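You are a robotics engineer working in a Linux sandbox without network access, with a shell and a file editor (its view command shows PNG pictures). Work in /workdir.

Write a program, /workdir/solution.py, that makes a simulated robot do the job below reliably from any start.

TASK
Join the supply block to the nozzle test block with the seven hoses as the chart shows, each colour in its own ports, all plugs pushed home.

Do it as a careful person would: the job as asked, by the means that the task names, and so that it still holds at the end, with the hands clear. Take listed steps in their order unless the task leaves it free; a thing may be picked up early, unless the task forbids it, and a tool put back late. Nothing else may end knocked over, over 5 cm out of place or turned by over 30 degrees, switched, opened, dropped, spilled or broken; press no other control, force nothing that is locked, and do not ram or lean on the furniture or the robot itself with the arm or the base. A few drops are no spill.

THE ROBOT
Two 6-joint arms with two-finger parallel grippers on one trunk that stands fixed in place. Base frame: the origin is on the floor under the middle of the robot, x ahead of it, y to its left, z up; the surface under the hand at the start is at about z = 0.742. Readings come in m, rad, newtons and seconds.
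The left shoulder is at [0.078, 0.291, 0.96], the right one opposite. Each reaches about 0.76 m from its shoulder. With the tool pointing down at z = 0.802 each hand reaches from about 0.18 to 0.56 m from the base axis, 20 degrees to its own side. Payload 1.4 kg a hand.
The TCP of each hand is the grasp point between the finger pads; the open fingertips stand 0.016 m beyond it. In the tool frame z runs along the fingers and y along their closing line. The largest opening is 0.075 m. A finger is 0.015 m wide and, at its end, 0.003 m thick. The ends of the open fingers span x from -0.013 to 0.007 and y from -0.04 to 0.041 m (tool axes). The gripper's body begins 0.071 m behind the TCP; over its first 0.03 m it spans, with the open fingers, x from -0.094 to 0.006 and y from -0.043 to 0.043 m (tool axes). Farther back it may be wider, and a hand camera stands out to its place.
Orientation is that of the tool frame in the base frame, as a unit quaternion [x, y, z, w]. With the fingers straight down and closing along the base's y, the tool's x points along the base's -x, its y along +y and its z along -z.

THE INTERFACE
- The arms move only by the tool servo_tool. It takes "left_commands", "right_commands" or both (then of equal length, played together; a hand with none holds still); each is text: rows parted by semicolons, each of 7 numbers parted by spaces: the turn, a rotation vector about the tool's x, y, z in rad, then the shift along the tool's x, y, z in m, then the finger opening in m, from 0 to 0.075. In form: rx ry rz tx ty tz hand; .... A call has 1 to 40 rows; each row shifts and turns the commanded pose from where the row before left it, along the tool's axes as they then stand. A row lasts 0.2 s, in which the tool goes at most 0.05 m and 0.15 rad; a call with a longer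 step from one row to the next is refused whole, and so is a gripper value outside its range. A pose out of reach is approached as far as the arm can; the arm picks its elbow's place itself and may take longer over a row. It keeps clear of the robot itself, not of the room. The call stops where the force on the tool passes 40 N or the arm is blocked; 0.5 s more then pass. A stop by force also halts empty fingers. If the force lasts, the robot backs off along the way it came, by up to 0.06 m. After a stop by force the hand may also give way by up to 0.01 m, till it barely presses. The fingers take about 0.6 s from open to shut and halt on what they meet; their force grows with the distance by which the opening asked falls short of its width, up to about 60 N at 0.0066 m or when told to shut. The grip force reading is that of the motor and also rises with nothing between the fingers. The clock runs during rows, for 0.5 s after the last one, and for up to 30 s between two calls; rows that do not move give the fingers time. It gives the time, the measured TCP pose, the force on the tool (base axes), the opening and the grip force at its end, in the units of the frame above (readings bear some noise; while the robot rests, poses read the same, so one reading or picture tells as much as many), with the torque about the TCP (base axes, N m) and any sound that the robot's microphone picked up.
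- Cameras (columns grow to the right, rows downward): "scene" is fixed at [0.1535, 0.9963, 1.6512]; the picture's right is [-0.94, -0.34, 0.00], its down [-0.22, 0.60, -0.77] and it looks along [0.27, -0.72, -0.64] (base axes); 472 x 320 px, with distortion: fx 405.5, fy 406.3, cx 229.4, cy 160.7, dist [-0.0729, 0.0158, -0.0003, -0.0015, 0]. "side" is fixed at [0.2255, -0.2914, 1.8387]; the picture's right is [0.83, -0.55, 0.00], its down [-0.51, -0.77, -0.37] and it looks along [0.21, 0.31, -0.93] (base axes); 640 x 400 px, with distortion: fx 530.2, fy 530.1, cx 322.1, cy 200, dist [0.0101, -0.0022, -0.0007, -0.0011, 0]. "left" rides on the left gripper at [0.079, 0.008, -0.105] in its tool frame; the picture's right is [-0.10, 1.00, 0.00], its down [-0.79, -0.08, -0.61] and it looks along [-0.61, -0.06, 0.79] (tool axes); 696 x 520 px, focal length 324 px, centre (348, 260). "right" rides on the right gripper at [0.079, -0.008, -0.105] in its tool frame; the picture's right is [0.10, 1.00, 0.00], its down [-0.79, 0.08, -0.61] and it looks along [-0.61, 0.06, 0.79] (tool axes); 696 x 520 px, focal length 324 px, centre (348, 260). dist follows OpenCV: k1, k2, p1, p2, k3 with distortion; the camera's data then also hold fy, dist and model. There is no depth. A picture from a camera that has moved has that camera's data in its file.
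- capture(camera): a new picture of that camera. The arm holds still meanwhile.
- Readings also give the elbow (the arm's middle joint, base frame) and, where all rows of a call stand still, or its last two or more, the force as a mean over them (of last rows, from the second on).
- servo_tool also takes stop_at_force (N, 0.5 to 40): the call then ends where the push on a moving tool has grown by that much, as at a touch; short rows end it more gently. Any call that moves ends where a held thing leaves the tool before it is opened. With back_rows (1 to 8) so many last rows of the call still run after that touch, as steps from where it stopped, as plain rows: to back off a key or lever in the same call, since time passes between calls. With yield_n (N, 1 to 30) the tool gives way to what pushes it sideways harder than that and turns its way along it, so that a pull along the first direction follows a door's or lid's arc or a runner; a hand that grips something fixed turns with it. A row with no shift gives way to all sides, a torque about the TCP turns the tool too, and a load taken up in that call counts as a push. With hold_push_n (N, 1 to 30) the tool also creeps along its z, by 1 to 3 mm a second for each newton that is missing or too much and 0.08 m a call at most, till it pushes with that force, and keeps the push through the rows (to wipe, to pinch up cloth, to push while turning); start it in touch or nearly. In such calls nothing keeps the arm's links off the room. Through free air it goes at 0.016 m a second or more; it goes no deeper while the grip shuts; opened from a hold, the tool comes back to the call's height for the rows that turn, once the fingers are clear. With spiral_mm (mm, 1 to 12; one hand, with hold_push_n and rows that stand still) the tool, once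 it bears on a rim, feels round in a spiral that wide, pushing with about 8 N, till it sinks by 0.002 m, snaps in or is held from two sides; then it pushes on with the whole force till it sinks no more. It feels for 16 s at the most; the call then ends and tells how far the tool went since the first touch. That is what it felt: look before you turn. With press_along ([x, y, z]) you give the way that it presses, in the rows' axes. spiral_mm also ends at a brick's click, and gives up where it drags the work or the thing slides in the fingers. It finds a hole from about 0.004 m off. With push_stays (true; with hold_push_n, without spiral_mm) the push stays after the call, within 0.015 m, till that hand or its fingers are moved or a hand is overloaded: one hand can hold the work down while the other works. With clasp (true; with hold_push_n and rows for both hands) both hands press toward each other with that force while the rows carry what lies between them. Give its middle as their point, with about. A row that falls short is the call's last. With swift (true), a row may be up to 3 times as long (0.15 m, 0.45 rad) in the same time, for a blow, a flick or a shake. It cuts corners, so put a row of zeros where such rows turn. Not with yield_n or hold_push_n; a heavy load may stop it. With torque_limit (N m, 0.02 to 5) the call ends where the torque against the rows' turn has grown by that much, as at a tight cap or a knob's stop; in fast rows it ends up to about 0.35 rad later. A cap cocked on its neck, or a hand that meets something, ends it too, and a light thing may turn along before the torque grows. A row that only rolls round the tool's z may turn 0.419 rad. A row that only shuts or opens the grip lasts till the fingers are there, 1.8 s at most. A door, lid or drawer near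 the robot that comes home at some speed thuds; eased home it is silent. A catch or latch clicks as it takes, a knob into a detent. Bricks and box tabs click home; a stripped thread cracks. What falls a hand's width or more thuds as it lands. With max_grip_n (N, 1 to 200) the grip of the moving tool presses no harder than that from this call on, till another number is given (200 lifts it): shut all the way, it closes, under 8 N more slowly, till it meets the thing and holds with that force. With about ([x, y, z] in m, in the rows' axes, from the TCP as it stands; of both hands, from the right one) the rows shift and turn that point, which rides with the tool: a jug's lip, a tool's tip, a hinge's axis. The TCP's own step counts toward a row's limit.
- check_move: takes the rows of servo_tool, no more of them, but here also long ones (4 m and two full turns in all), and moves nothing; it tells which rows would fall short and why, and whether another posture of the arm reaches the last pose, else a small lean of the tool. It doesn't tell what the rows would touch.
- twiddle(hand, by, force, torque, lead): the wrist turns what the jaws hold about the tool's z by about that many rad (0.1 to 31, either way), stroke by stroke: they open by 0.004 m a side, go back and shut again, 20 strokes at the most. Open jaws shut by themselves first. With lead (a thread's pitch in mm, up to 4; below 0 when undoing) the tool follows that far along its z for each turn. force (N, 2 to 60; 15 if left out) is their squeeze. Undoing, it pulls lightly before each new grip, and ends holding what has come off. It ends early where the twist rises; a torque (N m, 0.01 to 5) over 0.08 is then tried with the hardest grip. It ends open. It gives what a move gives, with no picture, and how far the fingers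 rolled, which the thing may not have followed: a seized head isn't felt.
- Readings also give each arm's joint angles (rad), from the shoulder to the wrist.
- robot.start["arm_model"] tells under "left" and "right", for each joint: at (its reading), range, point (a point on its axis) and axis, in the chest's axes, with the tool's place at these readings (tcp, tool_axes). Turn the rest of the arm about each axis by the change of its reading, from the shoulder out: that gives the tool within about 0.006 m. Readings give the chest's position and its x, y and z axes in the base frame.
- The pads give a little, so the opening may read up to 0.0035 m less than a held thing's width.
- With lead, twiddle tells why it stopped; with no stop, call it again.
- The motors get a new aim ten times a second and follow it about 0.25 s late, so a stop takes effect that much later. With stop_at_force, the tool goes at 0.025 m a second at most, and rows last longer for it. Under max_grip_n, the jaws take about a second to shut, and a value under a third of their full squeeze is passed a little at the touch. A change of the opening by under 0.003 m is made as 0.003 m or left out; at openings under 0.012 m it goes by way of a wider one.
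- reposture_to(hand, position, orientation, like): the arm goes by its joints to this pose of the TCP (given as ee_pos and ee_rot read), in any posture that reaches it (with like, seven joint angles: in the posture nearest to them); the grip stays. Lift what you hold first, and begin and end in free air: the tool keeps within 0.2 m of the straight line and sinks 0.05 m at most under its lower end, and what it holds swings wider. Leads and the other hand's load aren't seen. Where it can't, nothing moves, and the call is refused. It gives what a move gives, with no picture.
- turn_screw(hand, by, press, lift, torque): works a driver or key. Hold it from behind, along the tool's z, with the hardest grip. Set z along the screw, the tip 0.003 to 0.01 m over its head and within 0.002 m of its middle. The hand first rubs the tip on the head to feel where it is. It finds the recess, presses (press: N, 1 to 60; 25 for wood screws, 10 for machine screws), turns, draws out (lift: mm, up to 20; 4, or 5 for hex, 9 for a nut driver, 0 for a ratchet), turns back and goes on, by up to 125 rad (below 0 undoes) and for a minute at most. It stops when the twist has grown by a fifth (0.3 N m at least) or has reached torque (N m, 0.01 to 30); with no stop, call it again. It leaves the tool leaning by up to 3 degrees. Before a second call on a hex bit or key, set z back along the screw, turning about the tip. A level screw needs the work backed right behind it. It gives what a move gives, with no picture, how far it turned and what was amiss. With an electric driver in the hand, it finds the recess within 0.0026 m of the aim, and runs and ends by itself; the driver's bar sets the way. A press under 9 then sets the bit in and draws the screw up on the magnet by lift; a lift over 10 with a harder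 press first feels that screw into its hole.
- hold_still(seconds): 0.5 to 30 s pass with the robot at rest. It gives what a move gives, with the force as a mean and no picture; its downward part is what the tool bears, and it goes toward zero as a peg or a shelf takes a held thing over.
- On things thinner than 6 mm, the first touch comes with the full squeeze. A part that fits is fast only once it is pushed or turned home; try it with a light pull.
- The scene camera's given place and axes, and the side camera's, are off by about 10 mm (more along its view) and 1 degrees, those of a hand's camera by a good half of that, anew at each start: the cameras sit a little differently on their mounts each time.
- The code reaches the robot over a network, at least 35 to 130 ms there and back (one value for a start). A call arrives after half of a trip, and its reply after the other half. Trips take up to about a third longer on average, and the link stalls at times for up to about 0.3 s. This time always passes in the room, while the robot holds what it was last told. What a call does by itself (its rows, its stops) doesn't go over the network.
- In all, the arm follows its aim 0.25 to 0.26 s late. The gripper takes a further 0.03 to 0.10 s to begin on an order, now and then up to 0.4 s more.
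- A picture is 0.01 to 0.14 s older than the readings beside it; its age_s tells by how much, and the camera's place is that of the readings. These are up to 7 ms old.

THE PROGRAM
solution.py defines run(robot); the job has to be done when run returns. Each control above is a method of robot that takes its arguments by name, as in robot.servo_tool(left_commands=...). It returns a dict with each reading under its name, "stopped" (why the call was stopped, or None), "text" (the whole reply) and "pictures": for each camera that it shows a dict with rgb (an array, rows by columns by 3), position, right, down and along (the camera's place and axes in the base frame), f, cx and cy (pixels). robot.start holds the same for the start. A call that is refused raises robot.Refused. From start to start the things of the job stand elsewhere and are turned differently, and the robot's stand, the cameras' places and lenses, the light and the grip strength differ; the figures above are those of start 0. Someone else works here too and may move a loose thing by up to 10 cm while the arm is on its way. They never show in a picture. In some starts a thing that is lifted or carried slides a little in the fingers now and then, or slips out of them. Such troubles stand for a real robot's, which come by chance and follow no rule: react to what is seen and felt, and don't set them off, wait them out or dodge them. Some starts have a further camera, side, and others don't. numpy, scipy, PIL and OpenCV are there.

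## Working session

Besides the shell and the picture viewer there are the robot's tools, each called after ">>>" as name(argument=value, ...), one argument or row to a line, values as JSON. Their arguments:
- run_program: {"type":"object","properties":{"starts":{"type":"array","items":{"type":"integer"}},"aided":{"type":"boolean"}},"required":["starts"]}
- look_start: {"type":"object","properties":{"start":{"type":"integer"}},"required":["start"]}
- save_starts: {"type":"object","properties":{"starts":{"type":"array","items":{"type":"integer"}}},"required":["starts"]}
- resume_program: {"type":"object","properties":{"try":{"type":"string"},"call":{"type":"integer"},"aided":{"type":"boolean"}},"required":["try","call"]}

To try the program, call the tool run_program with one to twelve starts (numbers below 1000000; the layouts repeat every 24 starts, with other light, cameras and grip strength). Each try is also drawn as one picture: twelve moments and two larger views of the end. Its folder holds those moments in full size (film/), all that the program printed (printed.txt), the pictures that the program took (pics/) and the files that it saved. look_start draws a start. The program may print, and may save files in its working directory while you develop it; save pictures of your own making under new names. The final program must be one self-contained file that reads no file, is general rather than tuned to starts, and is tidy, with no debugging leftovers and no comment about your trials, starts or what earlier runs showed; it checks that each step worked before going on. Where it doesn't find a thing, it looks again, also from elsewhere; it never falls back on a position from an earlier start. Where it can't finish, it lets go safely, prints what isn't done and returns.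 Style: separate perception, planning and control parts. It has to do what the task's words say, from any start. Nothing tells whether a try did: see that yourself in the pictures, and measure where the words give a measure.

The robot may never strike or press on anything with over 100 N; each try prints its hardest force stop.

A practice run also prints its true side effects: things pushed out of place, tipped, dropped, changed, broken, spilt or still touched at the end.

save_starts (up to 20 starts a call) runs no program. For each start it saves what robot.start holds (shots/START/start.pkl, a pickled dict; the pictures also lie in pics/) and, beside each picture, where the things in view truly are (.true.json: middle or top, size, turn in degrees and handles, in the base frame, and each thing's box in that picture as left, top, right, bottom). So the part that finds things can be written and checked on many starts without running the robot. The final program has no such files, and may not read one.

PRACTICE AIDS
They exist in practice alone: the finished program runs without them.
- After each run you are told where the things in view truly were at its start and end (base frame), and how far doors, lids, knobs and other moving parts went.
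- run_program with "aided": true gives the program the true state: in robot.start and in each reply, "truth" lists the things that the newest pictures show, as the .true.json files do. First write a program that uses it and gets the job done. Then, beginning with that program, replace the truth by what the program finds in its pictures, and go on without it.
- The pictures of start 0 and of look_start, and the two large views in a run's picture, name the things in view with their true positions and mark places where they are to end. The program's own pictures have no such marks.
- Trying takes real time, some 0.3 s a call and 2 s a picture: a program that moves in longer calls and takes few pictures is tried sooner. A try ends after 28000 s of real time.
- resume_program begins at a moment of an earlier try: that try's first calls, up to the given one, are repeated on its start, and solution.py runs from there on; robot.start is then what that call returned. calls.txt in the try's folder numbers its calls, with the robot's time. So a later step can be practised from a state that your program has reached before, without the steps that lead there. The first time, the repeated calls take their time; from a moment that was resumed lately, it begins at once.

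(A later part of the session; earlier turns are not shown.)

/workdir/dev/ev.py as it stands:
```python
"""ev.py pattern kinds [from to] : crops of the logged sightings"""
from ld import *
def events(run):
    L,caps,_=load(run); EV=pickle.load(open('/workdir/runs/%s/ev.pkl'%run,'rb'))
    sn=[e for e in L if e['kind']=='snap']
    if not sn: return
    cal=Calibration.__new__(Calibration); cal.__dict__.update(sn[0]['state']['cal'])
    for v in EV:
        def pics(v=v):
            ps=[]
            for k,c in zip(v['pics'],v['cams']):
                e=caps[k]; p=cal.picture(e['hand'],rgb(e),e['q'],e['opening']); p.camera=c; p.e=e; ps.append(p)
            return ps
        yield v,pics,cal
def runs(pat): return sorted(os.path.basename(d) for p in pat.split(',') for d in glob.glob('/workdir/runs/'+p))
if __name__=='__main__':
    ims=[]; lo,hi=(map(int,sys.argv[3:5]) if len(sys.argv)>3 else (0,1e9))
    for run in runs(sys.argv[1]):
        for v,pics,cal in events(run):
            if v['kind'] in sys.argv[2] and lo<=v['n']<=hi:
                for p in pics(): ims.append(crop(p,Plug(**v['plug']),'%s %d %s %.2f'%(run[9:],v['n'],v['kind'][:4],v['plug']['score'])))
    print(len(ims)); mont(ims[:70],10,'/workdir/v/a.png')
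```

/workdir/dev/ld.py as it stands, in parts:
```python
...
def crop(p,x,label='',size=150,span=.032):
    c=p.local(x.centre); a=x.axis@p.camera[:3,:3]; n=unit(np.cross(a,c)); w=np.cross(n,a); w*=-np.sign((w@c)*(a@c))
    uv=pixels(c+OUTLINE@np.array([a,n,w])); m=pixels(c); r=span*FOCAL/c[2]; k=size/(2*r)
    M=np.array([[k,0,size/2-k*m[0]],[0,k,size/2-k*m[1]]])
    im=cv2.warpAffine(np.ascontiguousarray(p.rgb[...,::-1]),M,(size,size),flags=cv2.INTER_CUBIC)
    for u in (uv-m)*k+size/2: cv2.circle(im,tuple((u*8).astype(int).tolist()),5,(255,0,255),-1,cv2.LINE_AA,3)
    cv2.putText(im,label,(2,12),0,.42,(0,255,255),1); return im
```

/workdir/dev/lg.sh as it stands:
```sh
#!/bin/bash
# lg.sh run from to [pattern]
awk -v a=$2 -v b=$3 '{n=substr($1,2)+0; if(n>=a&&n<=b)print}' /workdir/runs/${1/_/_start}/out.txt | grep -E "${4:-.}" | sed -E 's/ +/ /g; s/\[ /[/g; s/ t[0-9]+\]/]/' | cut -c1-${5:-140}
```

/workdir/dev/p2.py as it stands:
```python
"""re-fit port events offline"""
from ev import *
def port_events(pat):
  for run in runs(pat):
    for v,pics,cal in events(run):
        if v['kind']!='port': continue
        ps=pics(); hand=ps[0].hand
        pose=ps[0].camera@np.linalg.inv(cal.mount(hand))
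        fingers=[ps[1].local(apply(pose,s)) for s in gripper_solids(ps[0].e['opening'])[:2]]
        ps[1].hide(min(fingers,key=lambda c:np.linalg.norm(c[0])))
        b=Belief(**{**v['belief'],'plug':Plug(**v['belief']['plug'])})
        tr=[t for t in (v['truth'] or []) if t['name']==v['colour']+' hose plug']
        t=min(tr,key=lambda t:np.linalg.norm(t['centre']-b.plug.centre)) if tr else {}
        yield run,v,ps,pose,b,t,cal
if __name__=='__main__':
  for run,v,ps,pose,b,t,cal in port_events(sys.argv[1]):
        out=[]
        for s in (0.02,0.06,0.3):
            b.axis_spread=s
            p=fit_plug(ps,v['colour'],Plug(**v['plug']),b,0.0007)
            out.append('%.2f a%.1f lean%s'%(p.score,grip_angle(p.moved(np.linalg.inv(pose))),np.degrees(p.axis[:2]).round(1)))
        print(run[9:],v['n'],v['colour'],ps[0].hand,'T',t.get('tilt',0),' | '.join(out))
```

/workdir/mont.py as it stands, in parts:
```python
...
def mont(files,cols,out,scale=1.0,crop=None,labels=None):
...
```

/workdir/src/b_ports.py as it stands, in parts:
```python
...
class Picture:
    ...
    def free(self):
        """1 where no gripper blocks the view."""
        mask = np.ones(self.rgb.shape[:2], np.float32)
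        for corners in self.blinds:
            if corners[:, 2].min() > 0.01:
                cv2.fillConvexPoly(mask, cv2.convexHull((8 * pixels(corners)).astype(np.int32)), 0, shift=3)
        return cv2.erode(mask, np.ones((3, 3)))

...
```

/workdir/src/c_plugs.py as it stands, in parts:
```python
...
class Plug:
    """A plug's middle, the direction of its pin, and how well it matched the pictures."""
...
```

```bash
cd /workdir; f(){ dev/lg.sh $1 $2 $3 'port|stroke|nudge' 200 | sed -E 's/port (white|orange|black)//; s/marks //; s/ d\[.*//; s/\[[0-9]+\] (nudge|stroke)/\1/; s/stroke \[[^]]*\]/S/' | tr '\n' ' ' | sed -E 's/ (\[[0-9]+\] )/\n\1/g'; echo; }; f 030_42 120 177;  f 030_42 400 462; f 030_45 246 296
```

```text
[123]  0.24 [9, 6] tip [-0.6 1.1 16. ] lean [-0.3 -0.3] grip 55.1 [-3.8 -0.5 18. ] T[567 15 813] tilt 4 nudge [0. 0. 0.] aim 55.2 0
[127]  0.29 [8, 6] tip [0.7 -0.5 0.1] lean [0.6 0.2] grip 55.2 [-4.4 -0.1 16.6] T[568 13 796] tilt 4 S T[574 6 809] tilt 4 nudge [-0.3 0.2 0. ] aim 55.8 0
[133]  0.29 [5, 6] tip [-0.7 5.4 0.6] lean [0.1 0.2] grip 55.2 [-4.6 -0. 16.9] T[567 19 796] tilt 4 nudge [0.1 -3. 0. ] aim 55.9 0
[138]  0.22 [4, 6] tip [-4.7 5.9 -2.2] lean [-2.6 -1. ] grip 54.2 [-4.4 0.1 16.6] T[564 22 796] tilt 5 nudge [3. -6.6 0. ] aim 55.3 0
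[143]  0.25 [5, 6] tip [-2.3 4.8 0.9] lean [-0.5 1.4] grip 54.6 [-4.4 0. 16.5] T[566 20 796] tilt 6 nudge [4.4 -9.5 0. ] aim 56.2 0
[148]  0.27 [4, 6] tip [-2.1 -0.4 1.1] lean [-0. -0.3] grip 54.0 [-4.4 0. 16.3] T[566 15 796] tilt 5 nudge [5.6 -9.2 0. ] aim 56.0 0
[153]  0.24 [4, 6] tip [-0.4 1.2 -2.3] lean [-0.8 -0.3] grip 54.6 [-4.4 0. 16.3] T[567 16 796] tilt 5 S T[574 9 809] tilt 4 nudge [5.7 -9.6 0. ] aim 54.5 4
[159]  0.25 [1, 6] tip [0.7 -1.5 0.2] lean [0.1 -2. ] grip 55.5 [-3. 0. 16.5] T[569 14 796] tilt 2 nudge [5.3 -8.7 0. ] aim 55.9 4
[164]  0.21 [0, 6] tip [-1.4 1.6 -5.9] lean [0.2 -2.4] grip 56.4 [-2.6 -0.1 14.7] T[568 15 796] tilt 0 S T[571 10 801] tilt 4 nudge [5.8 -9.2 0. ] aim 54.5 -4
[170]  0.22 [7, 6] tip [1.8 2.4 -0.5] lean [-2. 6.4] grip 55.6 [-3.9 -0.1 15.3] T[570 12 796] tilt 11 nudge [4.7 -10.6 0. ] aim 56.3 -4
[175]  0.24 [5, 5] tip [0.5 -0.6 0.9] lean [-0.1 5.4] grip 55.4 [-3.5 -0. 14.7] T[569 11 796] tilt 10 S T[575 4 808] tilt 7 
[406]  0.36 [10, 7] tip [-0.8 1.7 15.3] lean [-0.3 1.2] grip 56.8 [-2.4 0. 18. ] T[495 14 813] tilt 1 nudge [0. 0. 0.] aim 56.9 0
[410]  0.34 [10, 7] tip [1.1 -0.5 -0.8] lean [0.5 0.1] grip 56.8 [-2.6 0. 18.2] T[496 13 796] tilt 2 nudge [-0.9 0.4 0. ] aim 56.9 0
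[415]  0.38 [9, 8] tip [0.1 0.2 -1. ] lean [0.3 0.1] grip 56.8 [-2.6 0. 18.2] T[495 13 796] tilt 2 S T[495 13 796] tilt 2 nudge [-0.9 0.4 0. ] aim 56.8 0
[421]  0.40 [10, 8] tip [-0.4 0.1 -0.8] lean [0.1 0.1] grip 56.7 [-2.8 0. 18.2] T[495 14 796] tilt 2 S T[495 14 796] tilt 2 nudge [-0.8 0.3 0. ] aim 56.8 4
[427]  0.37 [6, 8] tip [0. -1.3 -0.5] lean [0.1 -3.9] grip 56.7 [-2.8 0. 18.4] T[495 14 796] tilt 6 nudge [-0.8 1.1 0. ] aim 56.8 4
[432]  0.38 [4, 8] tip [-0.2 -0.6 0.7] lean [0.9 -4.9] grip 56.0 [-3. -0. 18.8] T[495 16 796] tilt 6 S T[495 16 796] tilt 6 nudge [-0.8 1.3 0. ] aim 56.8 -4
[438]  0.37 [10, 8] tip [-0.2 1.1 -1.4] lean [-1.2 3.7] grip 56.4 [-2.6 0. 18. ] T[496 13 796] tilt 2 S T[496 13 796] tilt 3
[457]  0.39 [9, 6] tip [-1. 5.3 13.5] lean [-0.7 1. ] grip 53.9 [4. -0.1 11.2] T[495 12 810] tilt 1 nudge [0. 0. 0.] aim 54.0 0
[461]  0.34 [9, 6] tip [-0.2 0.4 -1.6] lean [-0.1 0.5] grip 54.2 [4. -0.2 10.6] T[496 7 795] tilt 0 S T[496 7 787] tilt 1 
[246]  0.32 [10, 8] tip [0.3 1.2 16.8] lean [-0.6 0.2] grip 56.0 [-1.3 -1.2 18.5] T[496 115 814] tilt 2 nudge [0. 0. 0.] aim 56.0 0
[250]  0.33 [9, 8] tip [0.7 -0.9 -1.4] lean [0.2 1.1] grip 56.8 [-1.6 -0.6 19.2] T[495 113 796] tilt 2 S T[495 113 796] tilt 2 nudge [-0.3 0.4 0. ] aim 57.8 0
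[256]  0.34 [9, 8] tip [1.4 -1. -0.5] lean [0.6 -0.8] grip 56.7 [-2.9 -1.4 19.8] T[497 115 796] tilt 4 nudge [-1.1 1. 0. ] aim 57.1 0
[261]  0.35 [9, 8] tip [0.4 -0.9 -0.2] lean [0.3 0.6] grip 57.6 [-3.4 -1.5 19.9] T[496 115 796] tilt 3 S T[496 115 796] tilt 3 nudge [-1.3 1.2 0. ] aim 58.4 4
[267]  0.37 [5, 8] tip [-0. 0.4 0.4] lean [1.8 -5.1] grip 56.9 [-2.4 -1.5 20.3] T[495 118 796] tilt 9 S T[495 118 796] tilt 9 nudge [-1.3 1.1 0. ] aim 57.1 -4
[273]  0.35 [9, 8] tip [-0.8 -0.1 -0.9] lean [-0.9 3.9] grip 56.8 [-2.6 -1.4 19.1] T[495 113 796] tilt 1 S T[495 113 796] tilt 1
[292]  0.36 [8, 8] tip [3.9 1.9 15.5] lean [0.5 0.8] grip 53.7 [2.8 -0.5 12.5] T[500 110 812] tilt 2 nudge [0. 0. 0.] aim 53.8 0
[296]  0.40 [9, 7] tip [0.3 0.4 -2.7] lean [0.5 1.8] grip 55.7 [3.4 -0.4 11.4] T[496 107 794] tilt 1 
```

```bash
cd /workdir/dev; export OMP_NUM_THREADS=1; cat > t.py <<'E'
from p2 import *
ims=[]
for run,v,ps,pose,b,t,cal in port_events('030_start4[025]'):
    if (run[9:],v['n']) in(('42',123),('42',127),('42',406),('42',415),('42',461),('45',246),('45',250),('40',121),('40',173),('45',119)):
        p=ps[1]; p.rgb=(p.rgb*(0.75+0.25*p.free[...,None])+(1-p.free[...,None])*[0,0,70]).astype(np.uint8)
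        ims.append(crop(p,Plug(**v['plug']),'%s %d'%(run[9:],v['n']),size=300,span=.04))
mont(ims,5,'/workdir/v/a.png')
E
python3 t.py
```

```text
(no output)
```

View /workdir/v/a.png

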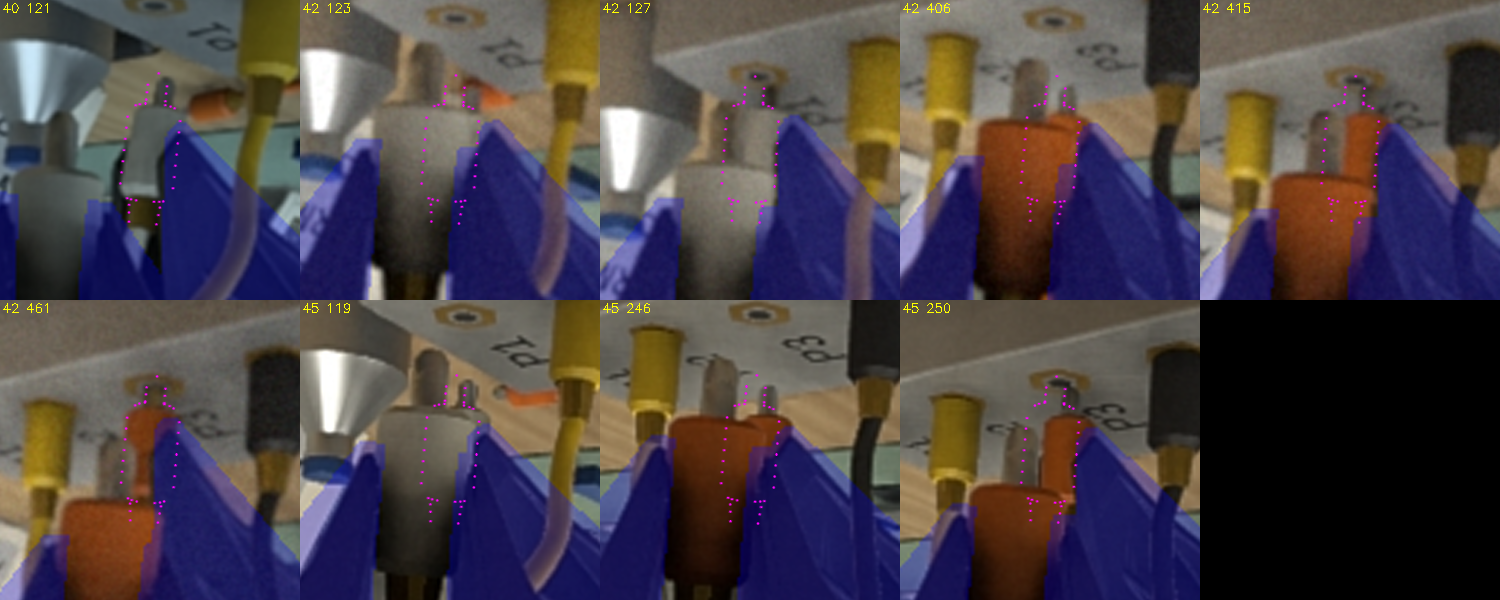

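```bash
cd /workdir && ls && wc -l src/*.py dev/*.py | head -50 && cat src/a_model.py
```

```text
build.py
dev
ed.py
mont.py
pics
runs
shots
solution.py
src
start0
v
   193 src/a_model.py
   303 src/b_ports.py
   242 src/c_plugs.py
   291 src/d_plan.py
   107 src/e_control.py
   395 src/f_job.py
   111 dev/base0.py
     1 dev/cmd.py
     5 dev/cmdat.py
    28 dev/d1.py
     8 dev/d10.py
    24 dev/d11.py
    42 dev/d2.py
    51 dev/d3.py
    56 dev/d4.py
    18 dev/d5.py
    14 dev/d6.py
    18 dev/d7.py
    20 dev/d8.py
    12 dev/d9.py
    19 dev/e1.py
    16 dev/e10.py
    13 dev/e11.py
    24 dev/e12.py
    17 dev/e2.py
    13 dev/e3.py
    18 dev/e4.py
    15 dev/e5.py
    12 dev/e6.py
    14 dev/e7.py
    13 dev/e8.py
    26 dev/e9.py
    22 dev/ev.py
    14 dev/f1.py
    15 dev/f2.py
    27 dev/f3.py
    18 dev/f4.py
     9 dev/fv.py
    18 dev/k1.py
    23 dev/k2.py
    25 dev/ld.py
    52 dev/mock.py
    18 dev/o1.py
    21 dev/o2.py
    16 dev/o3.py
    12 dev/outl.py
    29 dev/p1.py
    22 dev/p2.py
    40 dev/pv.py
    43 dev/s1.py
"""Joins the supply block to the nozzle test block with seven hoses.

The hand cameras first survey the fourteen ports, which also calibrates both arms. Then, hose by
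hose, one hand picks up a plug, the other takes the dangling plug, and each in turn sets its plug
on its port, watched by both cameras, and pushes it in till it snaps.
"""
from collections import Counter
from contextlib import suppress
from dataclasses import dataclass, field
from functools import cached_property
from itertools import combinations, product

import cv2
import numpy as np
from scipy.optimize import least_squares
from scipy.spatial import cKDTree
from scipy.spatial.transform import Rotation

# ======================================================================================
# The job and its parts
# ======================================================================================

HANDS = ("left", "right")
SIDE = {"left": 1.0, "right": -1.0}
OTHER = {"left": "right", "right": "left"}
# Each hand serves the block on its own side. Ports are listed from the robot outward.
PORT_NAMES = {
    "left": ["ARGON", "WARM", "COLD", "P4", "P3", "P2", "P1"],
    "right": ["OUT", "IN", "GAS", "N4", "N3", "N2", "N1"],
}
# The hose chart, with the farthest ports first.
CHART = {
    "yellow": {"left": "P2", "right": "N1"},
    "white": {"left": "P1", "right": "N2"},
    "black": {"left": "P4", "right": "N3"},
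    "orange": {"left": "P3", "right": "N4"},
    "green": {"left": "ARGON", "right": "GAS"},
    "blue": {"left": "COLD", "right": "IN"},
    "red": {"left": "WARM", "right": "OUT"},
}
PORT_PITCH = 0.036
ROW_GAP = 0.124
TABLE_Z = 0.740
BLOCK_TOP = 0.774
BARREL_RADIUS = 0.007
TIP_REACH = 0.021  # from a plug's middle to the tip of its pin
SEATED_RISE = 0.013  # from a port to the middle of a plug that is home in it
UP = np.array([0.0, 0.0, 1.0])


class Setback(Exception):
    """A step did not work."""


def port_index(hand, colour):
    """The number, among all fourteen, of the port for that hose on that hand's block."""
    return 7 * HANDS.index(hand) + PORT_NAMES[hand].index(CHART[colour][hand])


# ======================================================================================
# Geometry and the robot's build
# ======================================================================================

JOINT_LOW = np.array([-2.583, -1.535, 0.45, -1.535, 0.035, -2.059])
JOINT_HIGH = np.array([3.019, 2.059, 3.054, 1.535, 3.106, 2.059])
STIFFNESS = np.array([80.0, 80.0, 80.0, 10.0, 10.0, 10.0])  # N m / rad
STICTION = np.array([0.0035, 0.007, 0.003, 0.0055, 0.0055, 0.003])  # rad of lag by friction
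WIDE_OPEN = 0.075
FINGERTIPS = np.array([[0.0065, -0.0393, 0.0155], [0.0065, 0.0393, 0.0155]])  # when wide open
FOCAL = 324.1
CENTRE = np.array([347.5, 259.5])
PICTURE_SIZE = np.array([696, 520])


def unit(v):
    return v / np.maximum(np.linalg.norm(v, axis=-1, keepdims=True), 1e-9)


def turn(axis, angle):
    """Rotation matrices about the coordinate axis of that index."""
    i, j = (axis + 1) % 3, (axis + 2) % 3
    matrix = np.zeros(np.shape(angle) + (3, 3))
    matrix[..., axis, axis] = 1.0
    matrix[..., i, i] = matrix[..., j, j] = np.cos(angle)
    matrix[..., j, i] = np.sin(angle)
    matrix[..., i, j] = -matrix[..., j, i]
    return matrix


def rotation(vector):
    return Rotation.from_rotvec(vector).as_matrix()


def swing_to(start, goal):
    """The least rotation that takes one unit vector to another."""
    return rotation(unit(np.cross(start, goal)) * np.arccos(np.clip(start @ goal, -1, 1)))


def degrees_between(first, second):
    return np.degrees(np.arccos(np.clip((unit(first) * unit(second)).sum(axis=-1), -1, 1)))


def grid(*values):
    """All combinations of the values, as one flat array for each."""
    return [part.ravel() for part in np.meshgrid(*values, indexing="ij")]


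def frame(axes, origin):
    matrix = np.zeros(np.broadcast_shapes(np.shape(axes)[:-2], np.shape(origin)[:-1]) + (4, 4))
    matrix[..., :3, :3] = axes
    matrix[..., :3, 3] = origin
    matrix[..., 3, 3] = 1.0
    return matrix


def shifted(pose, offset):
    return frame(pose[..., :3, :3], pose[..., :3, 3] + offset)


def apply(pose, points):
    """Points carried along by one pose, or by each of several."""
    origin = pose[..., None, :3, 3] if np.ndim(points) > 1 else pose[..., :3, 3]
    return np.asarray(points) @ np.swapaxes(pose[..., :3, :3], -1, -2) + origin


def attitude(heading, tilt):
    """Tool axes with the fingers pointing down, then tilted up toward the heading (degrees)."""
    return turn(2, np.radians(heading)) @ turn(1, np.pi - np.radians(tilt))


CAMERA_MOUNT = {
    "left": frame(rotation([-0.4957, -0.5463, 1.602]), [0.0797, 0.0078, -0.1042]),
    "right": frame(rotation([-0.534, -0.4835, 1.4157]), [0.0794, -0.008, -0.1046]),
}


def gripper_solids(opening):
    """The corners of both fingers and of the gripper's body, in the tool frame."""
    finger = np.array([[7.5, 0, 16], [3, 0, 16], [-13, 0, 2], [-90, 0, -66], [7.5, 0, -68],
                       [7.5, 2.6, 16], [3, 2.6, 16], [4, 31, -68], [-90, 10, -68]]) / 1000
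    finger[:, 1] += opening / 2
    body = np.array(list(product([-0.094, 0.007], [-0.045, 0.045], [-0.065, -0.11])))
    return [finger, finger * [1, -1, 1], body]


def shoulder(hand):
    return np.array([0.06, 0.3 * SIDE[hand], 0.96])


def forward(hand, q):
    """The tool's pose for joint angles q (..., 6)."""
    side = SIDE[hand]
    axes, place = turn(2, -side * q[..., 0]), shoulder(hand)
    place = place + axes @ [0.02, 0.0, 0.0]
    for joint, link in ((1, [0.0, 0.0, 0.264]), (2, [-0.06, 0.0, 0.245]), (3, [0.0, 0.0, 0.0739])):
        axes = axes @ turn(1, q[..., joint])
        place = place + axes @ link
    axes = axes @ turn(0, side * (np.pi / 2 - q[..., 4])) @ turn(2, -side * q[..., 5])
    return frame(axes, place + axes @ [0.044, 0.0, 0.1664])


def inverse(hand, pose):
    """The joint angles for tool poses (..., 4, 4); NaN where out of reach."""
    side, axes = SIDE[hand], pose[..., :3, :3]
    wrist = pose[..., :3, 3] - axes @ [0.044, 0.0, 0.1664] - shoulder(hand)
    yaw = np.arctan2(wrist[..., 1], wrist[..., 0])
    local = turn(2, -yaw) @ axes
    pitch = np.arctan2(local[..., 0, 2], local[..., 2, 2]) % (2 * np.pi)
    swing = np.arcsin(np.clip(local[..., 1, 2], -1, 1))
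    roll = np.arctan2(local[..., 1, 0], local[..., 1, 1])
    out = np.hypot(wrist[..., 0], wrist[..., 1]) - 0.02 - 0.0739 * np.sin(pitch)
    up = wrist[..., 2] - 0.0739 * np.cos(pitch)
    upper, lower = 0.264, np.hypot(0.245, 0.06)
    with np.errstate(invalid="ignore"):
        bend = np.arccos((out**2 + up**2 - upper**2 - lower**2) / (2 * upper * lower))
    lift = np.arctan2(out, up) - np.arctan2(lower * np.sin(bend), upper + lower * np.cos(bend))
    elbow = bend + np.arctan2(0.06, 0.245)
    return np.stack([-side * yaw, lift, elbow, pitch - lift - elbow,
                     np.pi / 2 + side * swing, -side * roll], axis=-1)


def joint_room(q):
    """How far the tightest joint is from its limit; negative where out of reach."""
    return np.nan_to_num(np.minimum(q - JOINT_LOW, JOINT_HIGH - q).min(axis=-1), nan=-1.0)


def levers(hand, q, point):
    """How fast a point of the tool rises with each joint angle (m / rad)."""
    nudged = q[..., None, :] + 1e-6 * np.eye(7, 6)
    height = (forward(hand, nudged) @ np.append(point, 1.0))[..., 2]
    return (height[..., :6] - height[..., 6:]) / 1e-6
```

```bash
cd /workdir && cat src/b_ports.py
```

```text
# ======================================================================================
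# Perception: pictures, ports and calibration
# ======================================================================================

def pixels(local):
    """Where points given in a camera's frame appear in its picture."""
    return local[..., :2] / np.maximum(local[..., 2:], 1e-3) * FOCAL + CENTRE


def sample(image, uv, interpolation=cv2.INTER_LINEAR):
    """The image's values at pixels (..., 2); zero outside it."""
    flat = np.clip(uv.reshape(-1, 2), -9, 9999).astype(np.float32)
    block = np.pad(flat, ((0, 512 - len(flat) % 512), (0, 0))).reshape(-1, 512, 2)
    values = cv2.remap(image, block, None, interpolation).reshape(-1, *image.shape[2:])
    return values[:len(flat)].reshape(uv.shape[:-1] + image.shape[2:])


# Shares of red, green and blue, and how far they may be off.
PAINTS = {
    "white": ([0.345, 0.337, 0.318], 0.06),
    "black": ([0.338, 0.333, 0.329], 0.07),
    "yellow": ([0.495, 0.410, 0.095], 0.085),
    "orange": ([0.595, 0.300, 0.105], 0.085),
    "red": ([0.680, 0.165, 0.155], 0.12),
    "green": ([0.215, 0.530, 0.255], 0.14),
    "blue": ([0.170, 0.285, 0.545], 0.16),
    "brass": ([0.515, 0.375, 0.110], 0.10),
}


@dataclass
class Picture:
    """A hand camera's picture, with the joint readings and the camera's pose."""

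    hand: str
    rgb: np.ndarray
    joints: np.ndarray
    camera: np.ndarray
    grey: np.ndarray  # how the supply block's top looks to this camera
    blinds: list  # convex things that block the view, as corners in the camera's frame
    paints: dict = field(default_factory=dict)

    def local(self, points):
        return (np.asarray(points) - self.camera[:3, 3]) @ self.camera[:3, :3]

    def project(self, points):
        return pixels(self.local(points))

    def rays(self, uv):
        flat = (uv - CENTRE) / FOCAL
        return unit(np.concatenate([flat, np.ones_like(flat[..., :1])], -1) @ self.camera[:3, :3].T)

    def on_level(self, uv, z):
        """Where the rays through these pixels meet the level z."""
        rays = self.rays(uv)
        reach = (z - self.camera[2, 3]) / np.minimum(rays[..., 2:], -1e-3)
        return self.camera[:3, 3] + rays * reach

    def hide(self, corners):
        """Adds a blind, and drops what was worked out without it."""
        self.blinds, self.paints = self.blinds + [corners], {}
        for name in ("free", "edges", "soft_edges"):
            vars(self).pop(name, None)

    def shows(self, points):
        return sample(self.free, self.project(points)) > 0.5

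    @cached_property
    def free(self):
        """1 where no gripper blocks the view."""
        mask = np.ones(self.rgb.shape[:2], np.float32)
        for corners in self.blinds:
            if corners[:, 2].min() > 0.01:
                cv2.fillConvexPoly(mask, cv2.convexHull((8 * pixels(corners)).astype(np.int32)), 0, shift=3)
        return cv2.erode(mask, np.ones((3, 3)))

    @cached_property
    def yellowness(self):
        rgb = self.rgb.astype(np.float32) + 60
        return (rgb[..., 0] + rgb[..., 1] - 2 * rgb[..., 2]) / rgb.sum(axis=2)

    def paint(self, name):
        """How much each pixel looks like that paint, from 0 to 1."""
        if name not in self.paints:
            shade = (cv2.GaussianBlur(self.rgb.astype(np.float32), (0, 0), 0.8) + 1) / np.float32(self.grey)
            total = shade @ np.ones(3, np.float32)
            shares, slack = PAINTS[name]
            off = (shade / total[..., None] - np.float32(shares))**2 @ np.ones(3, np.float32) / slack**2
            brightness = {"white": np.maximum((total - 0.9) / 1.8, 0.2), "black": (2.1 - total) / 0.9}.get(name, 1.0)
            self.paints[name] = (np.exp(-off**2) * np.clip(brightness, 0, 1) * self.free).astype(np.float32)
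        return self.paints[name]

    @cached_property
    def edges(self):
        """Edges as the cosine and sine of twice their direction, faint ones almost like strong ones."""
        smooth = cv2.GaussianBlur(np.sqrt(self.rgb / np.float32(self.grey) + 0.03), (0, 0), 0.6)
        dx, dy = (cv2.Scharr(smooth, cv2.CV_32F, *order, scale=1 / 32) for order in ((1, 0), (0, 1)))
        xx, yy, xy = (part @ np.ones(3, np.float32) for part in (dx * dx, dy * dy, dx * dy))
        strongest = cv2.GaussianBlur(cv2.dilate(xx + yy, np.ones((5, 5))), (0, 0), 0.8)
        return np.dstack([yy - xx, -2 * xy]) * (self.free / (strongest + 0.022**2))[..., None]

    @cached_property
    def soft_edges(self):
        return 2 * cv2.GaussianBlur(self.edges, (0, 0), 1.5)


def ring_shape(x, y):
    """1 on a port's brass hexagon, else 0."""
    size = np.maximum(abs(y), 0.866 * abs(x) + 0.5 * abs(y))
    return ((size > 0.0043) & (size < 0.0078)).astype(np.float32)


def match_peaks(image, template, least):
    """Sub-pixel places (of the template's corner) where it matches, the best first."""
    score = cv2.matchTemplate(image, template, cv2.TM_CCOEFF_NORMED)
    contrast = cv2.matchTemplate(image, template, cv2.TM_CCOEFF) / (template.var() * template.size)
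    good = (score == cv2.dilate(score, np.ones((5, 5)))) & (score > least) & (contrast > 0.075)
    peaks = []
    for row, col in sorted(np.argwhere(good[1:-1, 1:-1]) + 1, key=lambda at: -score[tuple(at)]):
        before, at, after = np.array([score[row, col - 1:col + 2], score[row - 1:row + 2, col]]).T
        peaks.append([col, row] + 0.5 * (before - after) / (before - 2 * at + after - 1e-9))
    return peaks


def find_rings(picture):
    """All that looks like a port at the level of the blocks' tops."""
    step, corner = 0.001, np.array([0.15, -0.35, BLOCK_TOP])
    y, x = np.mgrid[:700, :650] * step
    uv = picture.project(corner + np.dstack([x, y, 0 * x])).astype(np.float32)
    plan = cv2.remap(picture.yellowness, uv, None, cv2.INTER_LINEAR)
    y, x = np.mgrid[-12:13, -12:13] * step
    peaks = match_peaks(plan, cv2.GaussianBlur(ring_shape(x, y), (0, 0), 1.4), 0.62)
    return np.array([corner + step * np.append(peak + 12, 0) for peak in peaks]).reshape(-1, 3)


def find_row(picture):
    """A row of seven evenly spaced ports, from near to far, and the hand whose block it is on."""
    rings = find_rings(picture)[:40]
    for first, last in combinations(rings, 2):
        if abs(np.linalg.norm(last - first) / (6 * PORT_PITCH) - 1) < 0.18:
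            gaps = np.linalg.norm(np.linspace(first, last, 7)[:, None] - rings, axis=2)
            if gaps.min(axis=1).max() < 0.005:
                row = np.array(sorted(rings[gaps.argmin(axis=1)], key=lambda ring: ring[0]))
                shade = np.median(sample(picture.rgb, picture.project((row[1:] + row[:-1]) / 2)))
                return row, "left" if shade > np.median(picture.rgb[:200]) else "right"
    return None, None


def port_pixels(picture, port, radius):
    """Where a port shows within that many pixels of where it is expected."""
    centre = picture.project(port)
    rim = picture.project(port + turn(2, np.arange(8) * np.pi / 4) @ [0.0125, 0.0, 0.0])
    half = np.ceil(abs(rim - centre).max(axis=0)).astype(int) + 1
    low = np.maximum(np.round(centre).astype(int) - half - radius, 0)
    high = np.minimum(np.round(centre).astype(int) + half + radius + 1, PICTURE_SIZE)
    if half.max() > 80 or (high - low < 2 * half + 3).any():
        return []
    fine = np.meshgrid(*[centre[k] - half[k] + (np.arange(6 * half[k] + 3) - 1) / 3 for k in (0, 1)])
    offset = picture.on_level(np.dstack(fine), BLOCK_TOP) - port
    template = cv2.resize(ring_shape(offset[..., 0], offset[..., 1]), tuple(2 * half + 1),
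                          interpolation=cv2.INTER_AREA)
    if template.sum() < 12:
        return []
    window = picture.yellowness[low[1]:high[1], low[0]:high[0]]
    peaks = match_peaks(window, cv2.GaussianBlur(template, (0, 0), 0.8), 0.78)
    return [low + half + peak for peak in peaks]


def sight_ports(picture, ports, radius):
    """The indices and pixels of the ports that show, all displaced in much the same way."""
    found = [(k, uv) for k, port in enumerate(ports) for uv in port_pixels(picture, port, radius)]
    if not found:
        return np.zeros(0, int), np.zeros((0, 2))
    index, uv = (np.array(column) for column in zip(*found))
    moves = uv - picture.project(ports[index])
    slack = 2.5 + 0.2 * radius
    gaps = np.linalg.norm(moves[:, None] - moves, axis=2)
    votes = np.maximum(1 - (gaps / slack)**2, 0).sum(axis=1) - np.linalg.norm(moves, axis=1) / radius
    agreeing = gaps[votes.argmax()] < slack
    return index[agreeing], uv[agreeing]


def find_fingertips(pictures):
    """The pixels of the open fingertips: the tops of what stays dark in all the pictures."""
    low, high, zoom = np.array([200, 170]), np.array([500, 300]), 4
    grey = np.mean([p.rgb[low[1]:high[1], low[0]:high[0]] for p in pictures], axis=(0, 3))
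    level = 0.55 * np.percentile(grey[-15:], 15) + 0.45 * np.median(grey)
    dark = cv2.resize(grey, None, fx=zoom, fy=zoom, interpolation=cv2.INTER_CUBIC) < level
    _, labels, stats, _ = cv2.connectedComponentsWithStats(
        cv2.morphologyEx(dark.astype(np.uint8), cv2.MORPH_OPEN, np.ones((9, 9))))
    tips = []
    for label in 1 + np.argsort(-stats[1:, cv2.CC_STAT_AREA])[:2]:
        top = np.argwhere(labels == label)[:30 * zoom**2, ::-1]
        tips.append(low + (top.mean(axis=0) + 0.5) / zoom - [0.5, 2.7])
    return np.array(sorted(tips, key=lambda tip: tip[0]))


def find_grey(pictures, ports):
    """How the supply block's top looks, midway between its ports."""
    shades = []
    for picture in pictures:
        index, uv = sight_ports(picture, ports[:7], 8)
        between = ((uv[1:] + uv[:-1]) / 2)[np.diff(index) == 1]
        shades.extend(sample(picture.rgb, between))
    if not shades:
        raise Setback("the supply block is not in sight")
    return np.median(shades, axis=0)


class Calibration:
    """The places of the ports, and where hands and cameras truly are for given joint readings.

    Each arm's unknowns: joint offsets (6), joint sag under its own weight (6), the shift and tilt
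    of its shoulder (6), and the turn and shift of its camera on the mount (6).
    """

    USUAL = np.array([0.0, -0.012, 0.005, 0.0, 0.0, 0.0, 0.0, -0.038, -0.01, -0.04, 0.0, 0.0,
                      0.0, -0.012, 0.0, 0.0, 0.0, -0.002, 0.0, 0.0, 0.0, 0.0, 0.0, 0.0])
    SPREAD = np.array([0.01, 0.01, 0.012, 0.05, 0.04, 0.04, 1e-3, 0.015, 0.015, 0.02, 0.02, 1e-3,
                       0.005, 0.007, 1e-3, 0.012, 0.005, 0.004, 0.008, 0.008, 0.008, 0.004, 0.004, 0.007])
    WEIGHT_AT = np.array([-0.04, 0.0, -0.11])

    def __init__(self, row, side):
        """Starts from the row of ports on one side."""
        yaw = np.arctan2(*(row[-1] - row[0])[1::-1])
        across = turn(2, yaw)[:2, 1] * ROW_GAP / 2
        self.rows = np.array([[*(row[3, :2] + (SIDE[hand] - SIDE[side]) * across), yaw] for hand in HANDS])
        self.arms = {hand: self.USUAL.copy() for hand in HANDS}
        self.sightings = {hand: [] for hand in HANDS}
        self.fingertips = {}
        self.grey = {hand: np.full(3, 150.0) for hand in HANDS}

    @property
    def ports(self):
        """The supply block's seven ports, then the nozzle block's."""
        steps = np.arange(-3, 4)[:, None] * PORT_PITCH
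        return np.vstack([[x, y, BLOCK_TOP] + steps * [np.cos(yaw), np.sin(yaw), 0.0]
                          for x, y, yaw in self.rows])

    def port(self, hand, colour):
        return self.ports[port_index(hand, colour)]

    def mount(self, hand):
        return CAMERA_MOUNT[hand] @ frame(rotation(self.arms[hand][18:21]), self.arms[hand][21:])

    def _stand(self, hand):
        tilt = rotation(self.arms[hand][12:15])
        return frame(tilt, shoulder(hand) - tilt @ shoulder(hand) + self.arms[hand][15:18])

    def _error(self, hand, q):
        return self.arms[hand][:6] + self.arms[hand][6:12] * levers(hand, q, self.WEIGHT_AT)

    def tool(self, hand, q):
        return self._stand(hand) @ forward(hand, q + self._error(hand, q))

    def camera(self, hand, q):
        return self.tool(hand, q) @ self.mount(hand)

    def joints(self, hand, pose):
        """The joint readings at which the tool truly has this pose."""
        true = inverse(hand, np.linalg.inv(self._stand(hand)) @ pose)
        return true - self._error(hand, true - self.arms[hand][:6])

    def picture(self, hand, rgb, q, opening):
        blinds = [apply(np.linalg.inv(self.mount(hand)), solid) for solid in gripper_solids(opening)]
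        return Picture(hand, rgb, q, self.camera(hand, q), self.grey[hand], blinds)

    def add(self, picture, index, uv):
        self.sightings[picture.hand].append((picture.joints, index, uv))

    def misfits(self, hand):
        """For each of the hand's pictures, how far off the ports are foreseen (pixels)."""
        if not self.sightings[hand]:
            return []
        ports = self.ports
        views = np.linalg.inv(self.camera(hand, np.array([q for q, _, _ in self.sightings[hand]])))
        return [pixels(apply(view, ports[index])) - uv
                for view, (_, index, uv) in zip(views, self.sightings[hand])]

    def _residuals(self, unknowns):
        self.rows = unknowns[:6].reshape(2, 3)
        self.arms = dict(zip(HANDS, unknowns[6:].reshape(2, 24)))
        apart = (self.rows[0] - self.rows[1]) @ turn(2, self.rows[0, 2])
        parts = [(apart - [0.0, ROW_GAP, 0.0]) / [0.003, 0.003, 0.02]]
        for hand in HANDS:
            parts.append((self.arms[hand] - self.USUAL) / self.SPREAD)
            # Noise in the joint readings shifts a picture as a whole.
            for misfit in self.misfits(hand):
                common = misfit.mean(axis=0)
                parts += [common / 0.9, (misfit - common).ravel() / 0.35]
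            if hand in self.fingertips:
                foreseen = pixels(apply(np.linalg.inv(self.mount(hand)), FINGERTIPS))
                parts.append((foreseen - self.fingertips[hand]).ravel() / 0.6)
        return np.concatenate(parts)

    def solve(self):
        start = np.concatenate([self.rows.ravel(), *self.arms.values()])
        scale = np.concatenate([np.full(6, 0.02), self.SPREAD, self.SPREAD])
        rough = least_squares(self._residuals, start, x_scale=scale, max_nfev=3).x
        self._residuals(least_squares(self._residuals, rough, x_scale=scale, loss="soft_l1",
                                      f_scale=2.0, max_nfev=4).x)
```

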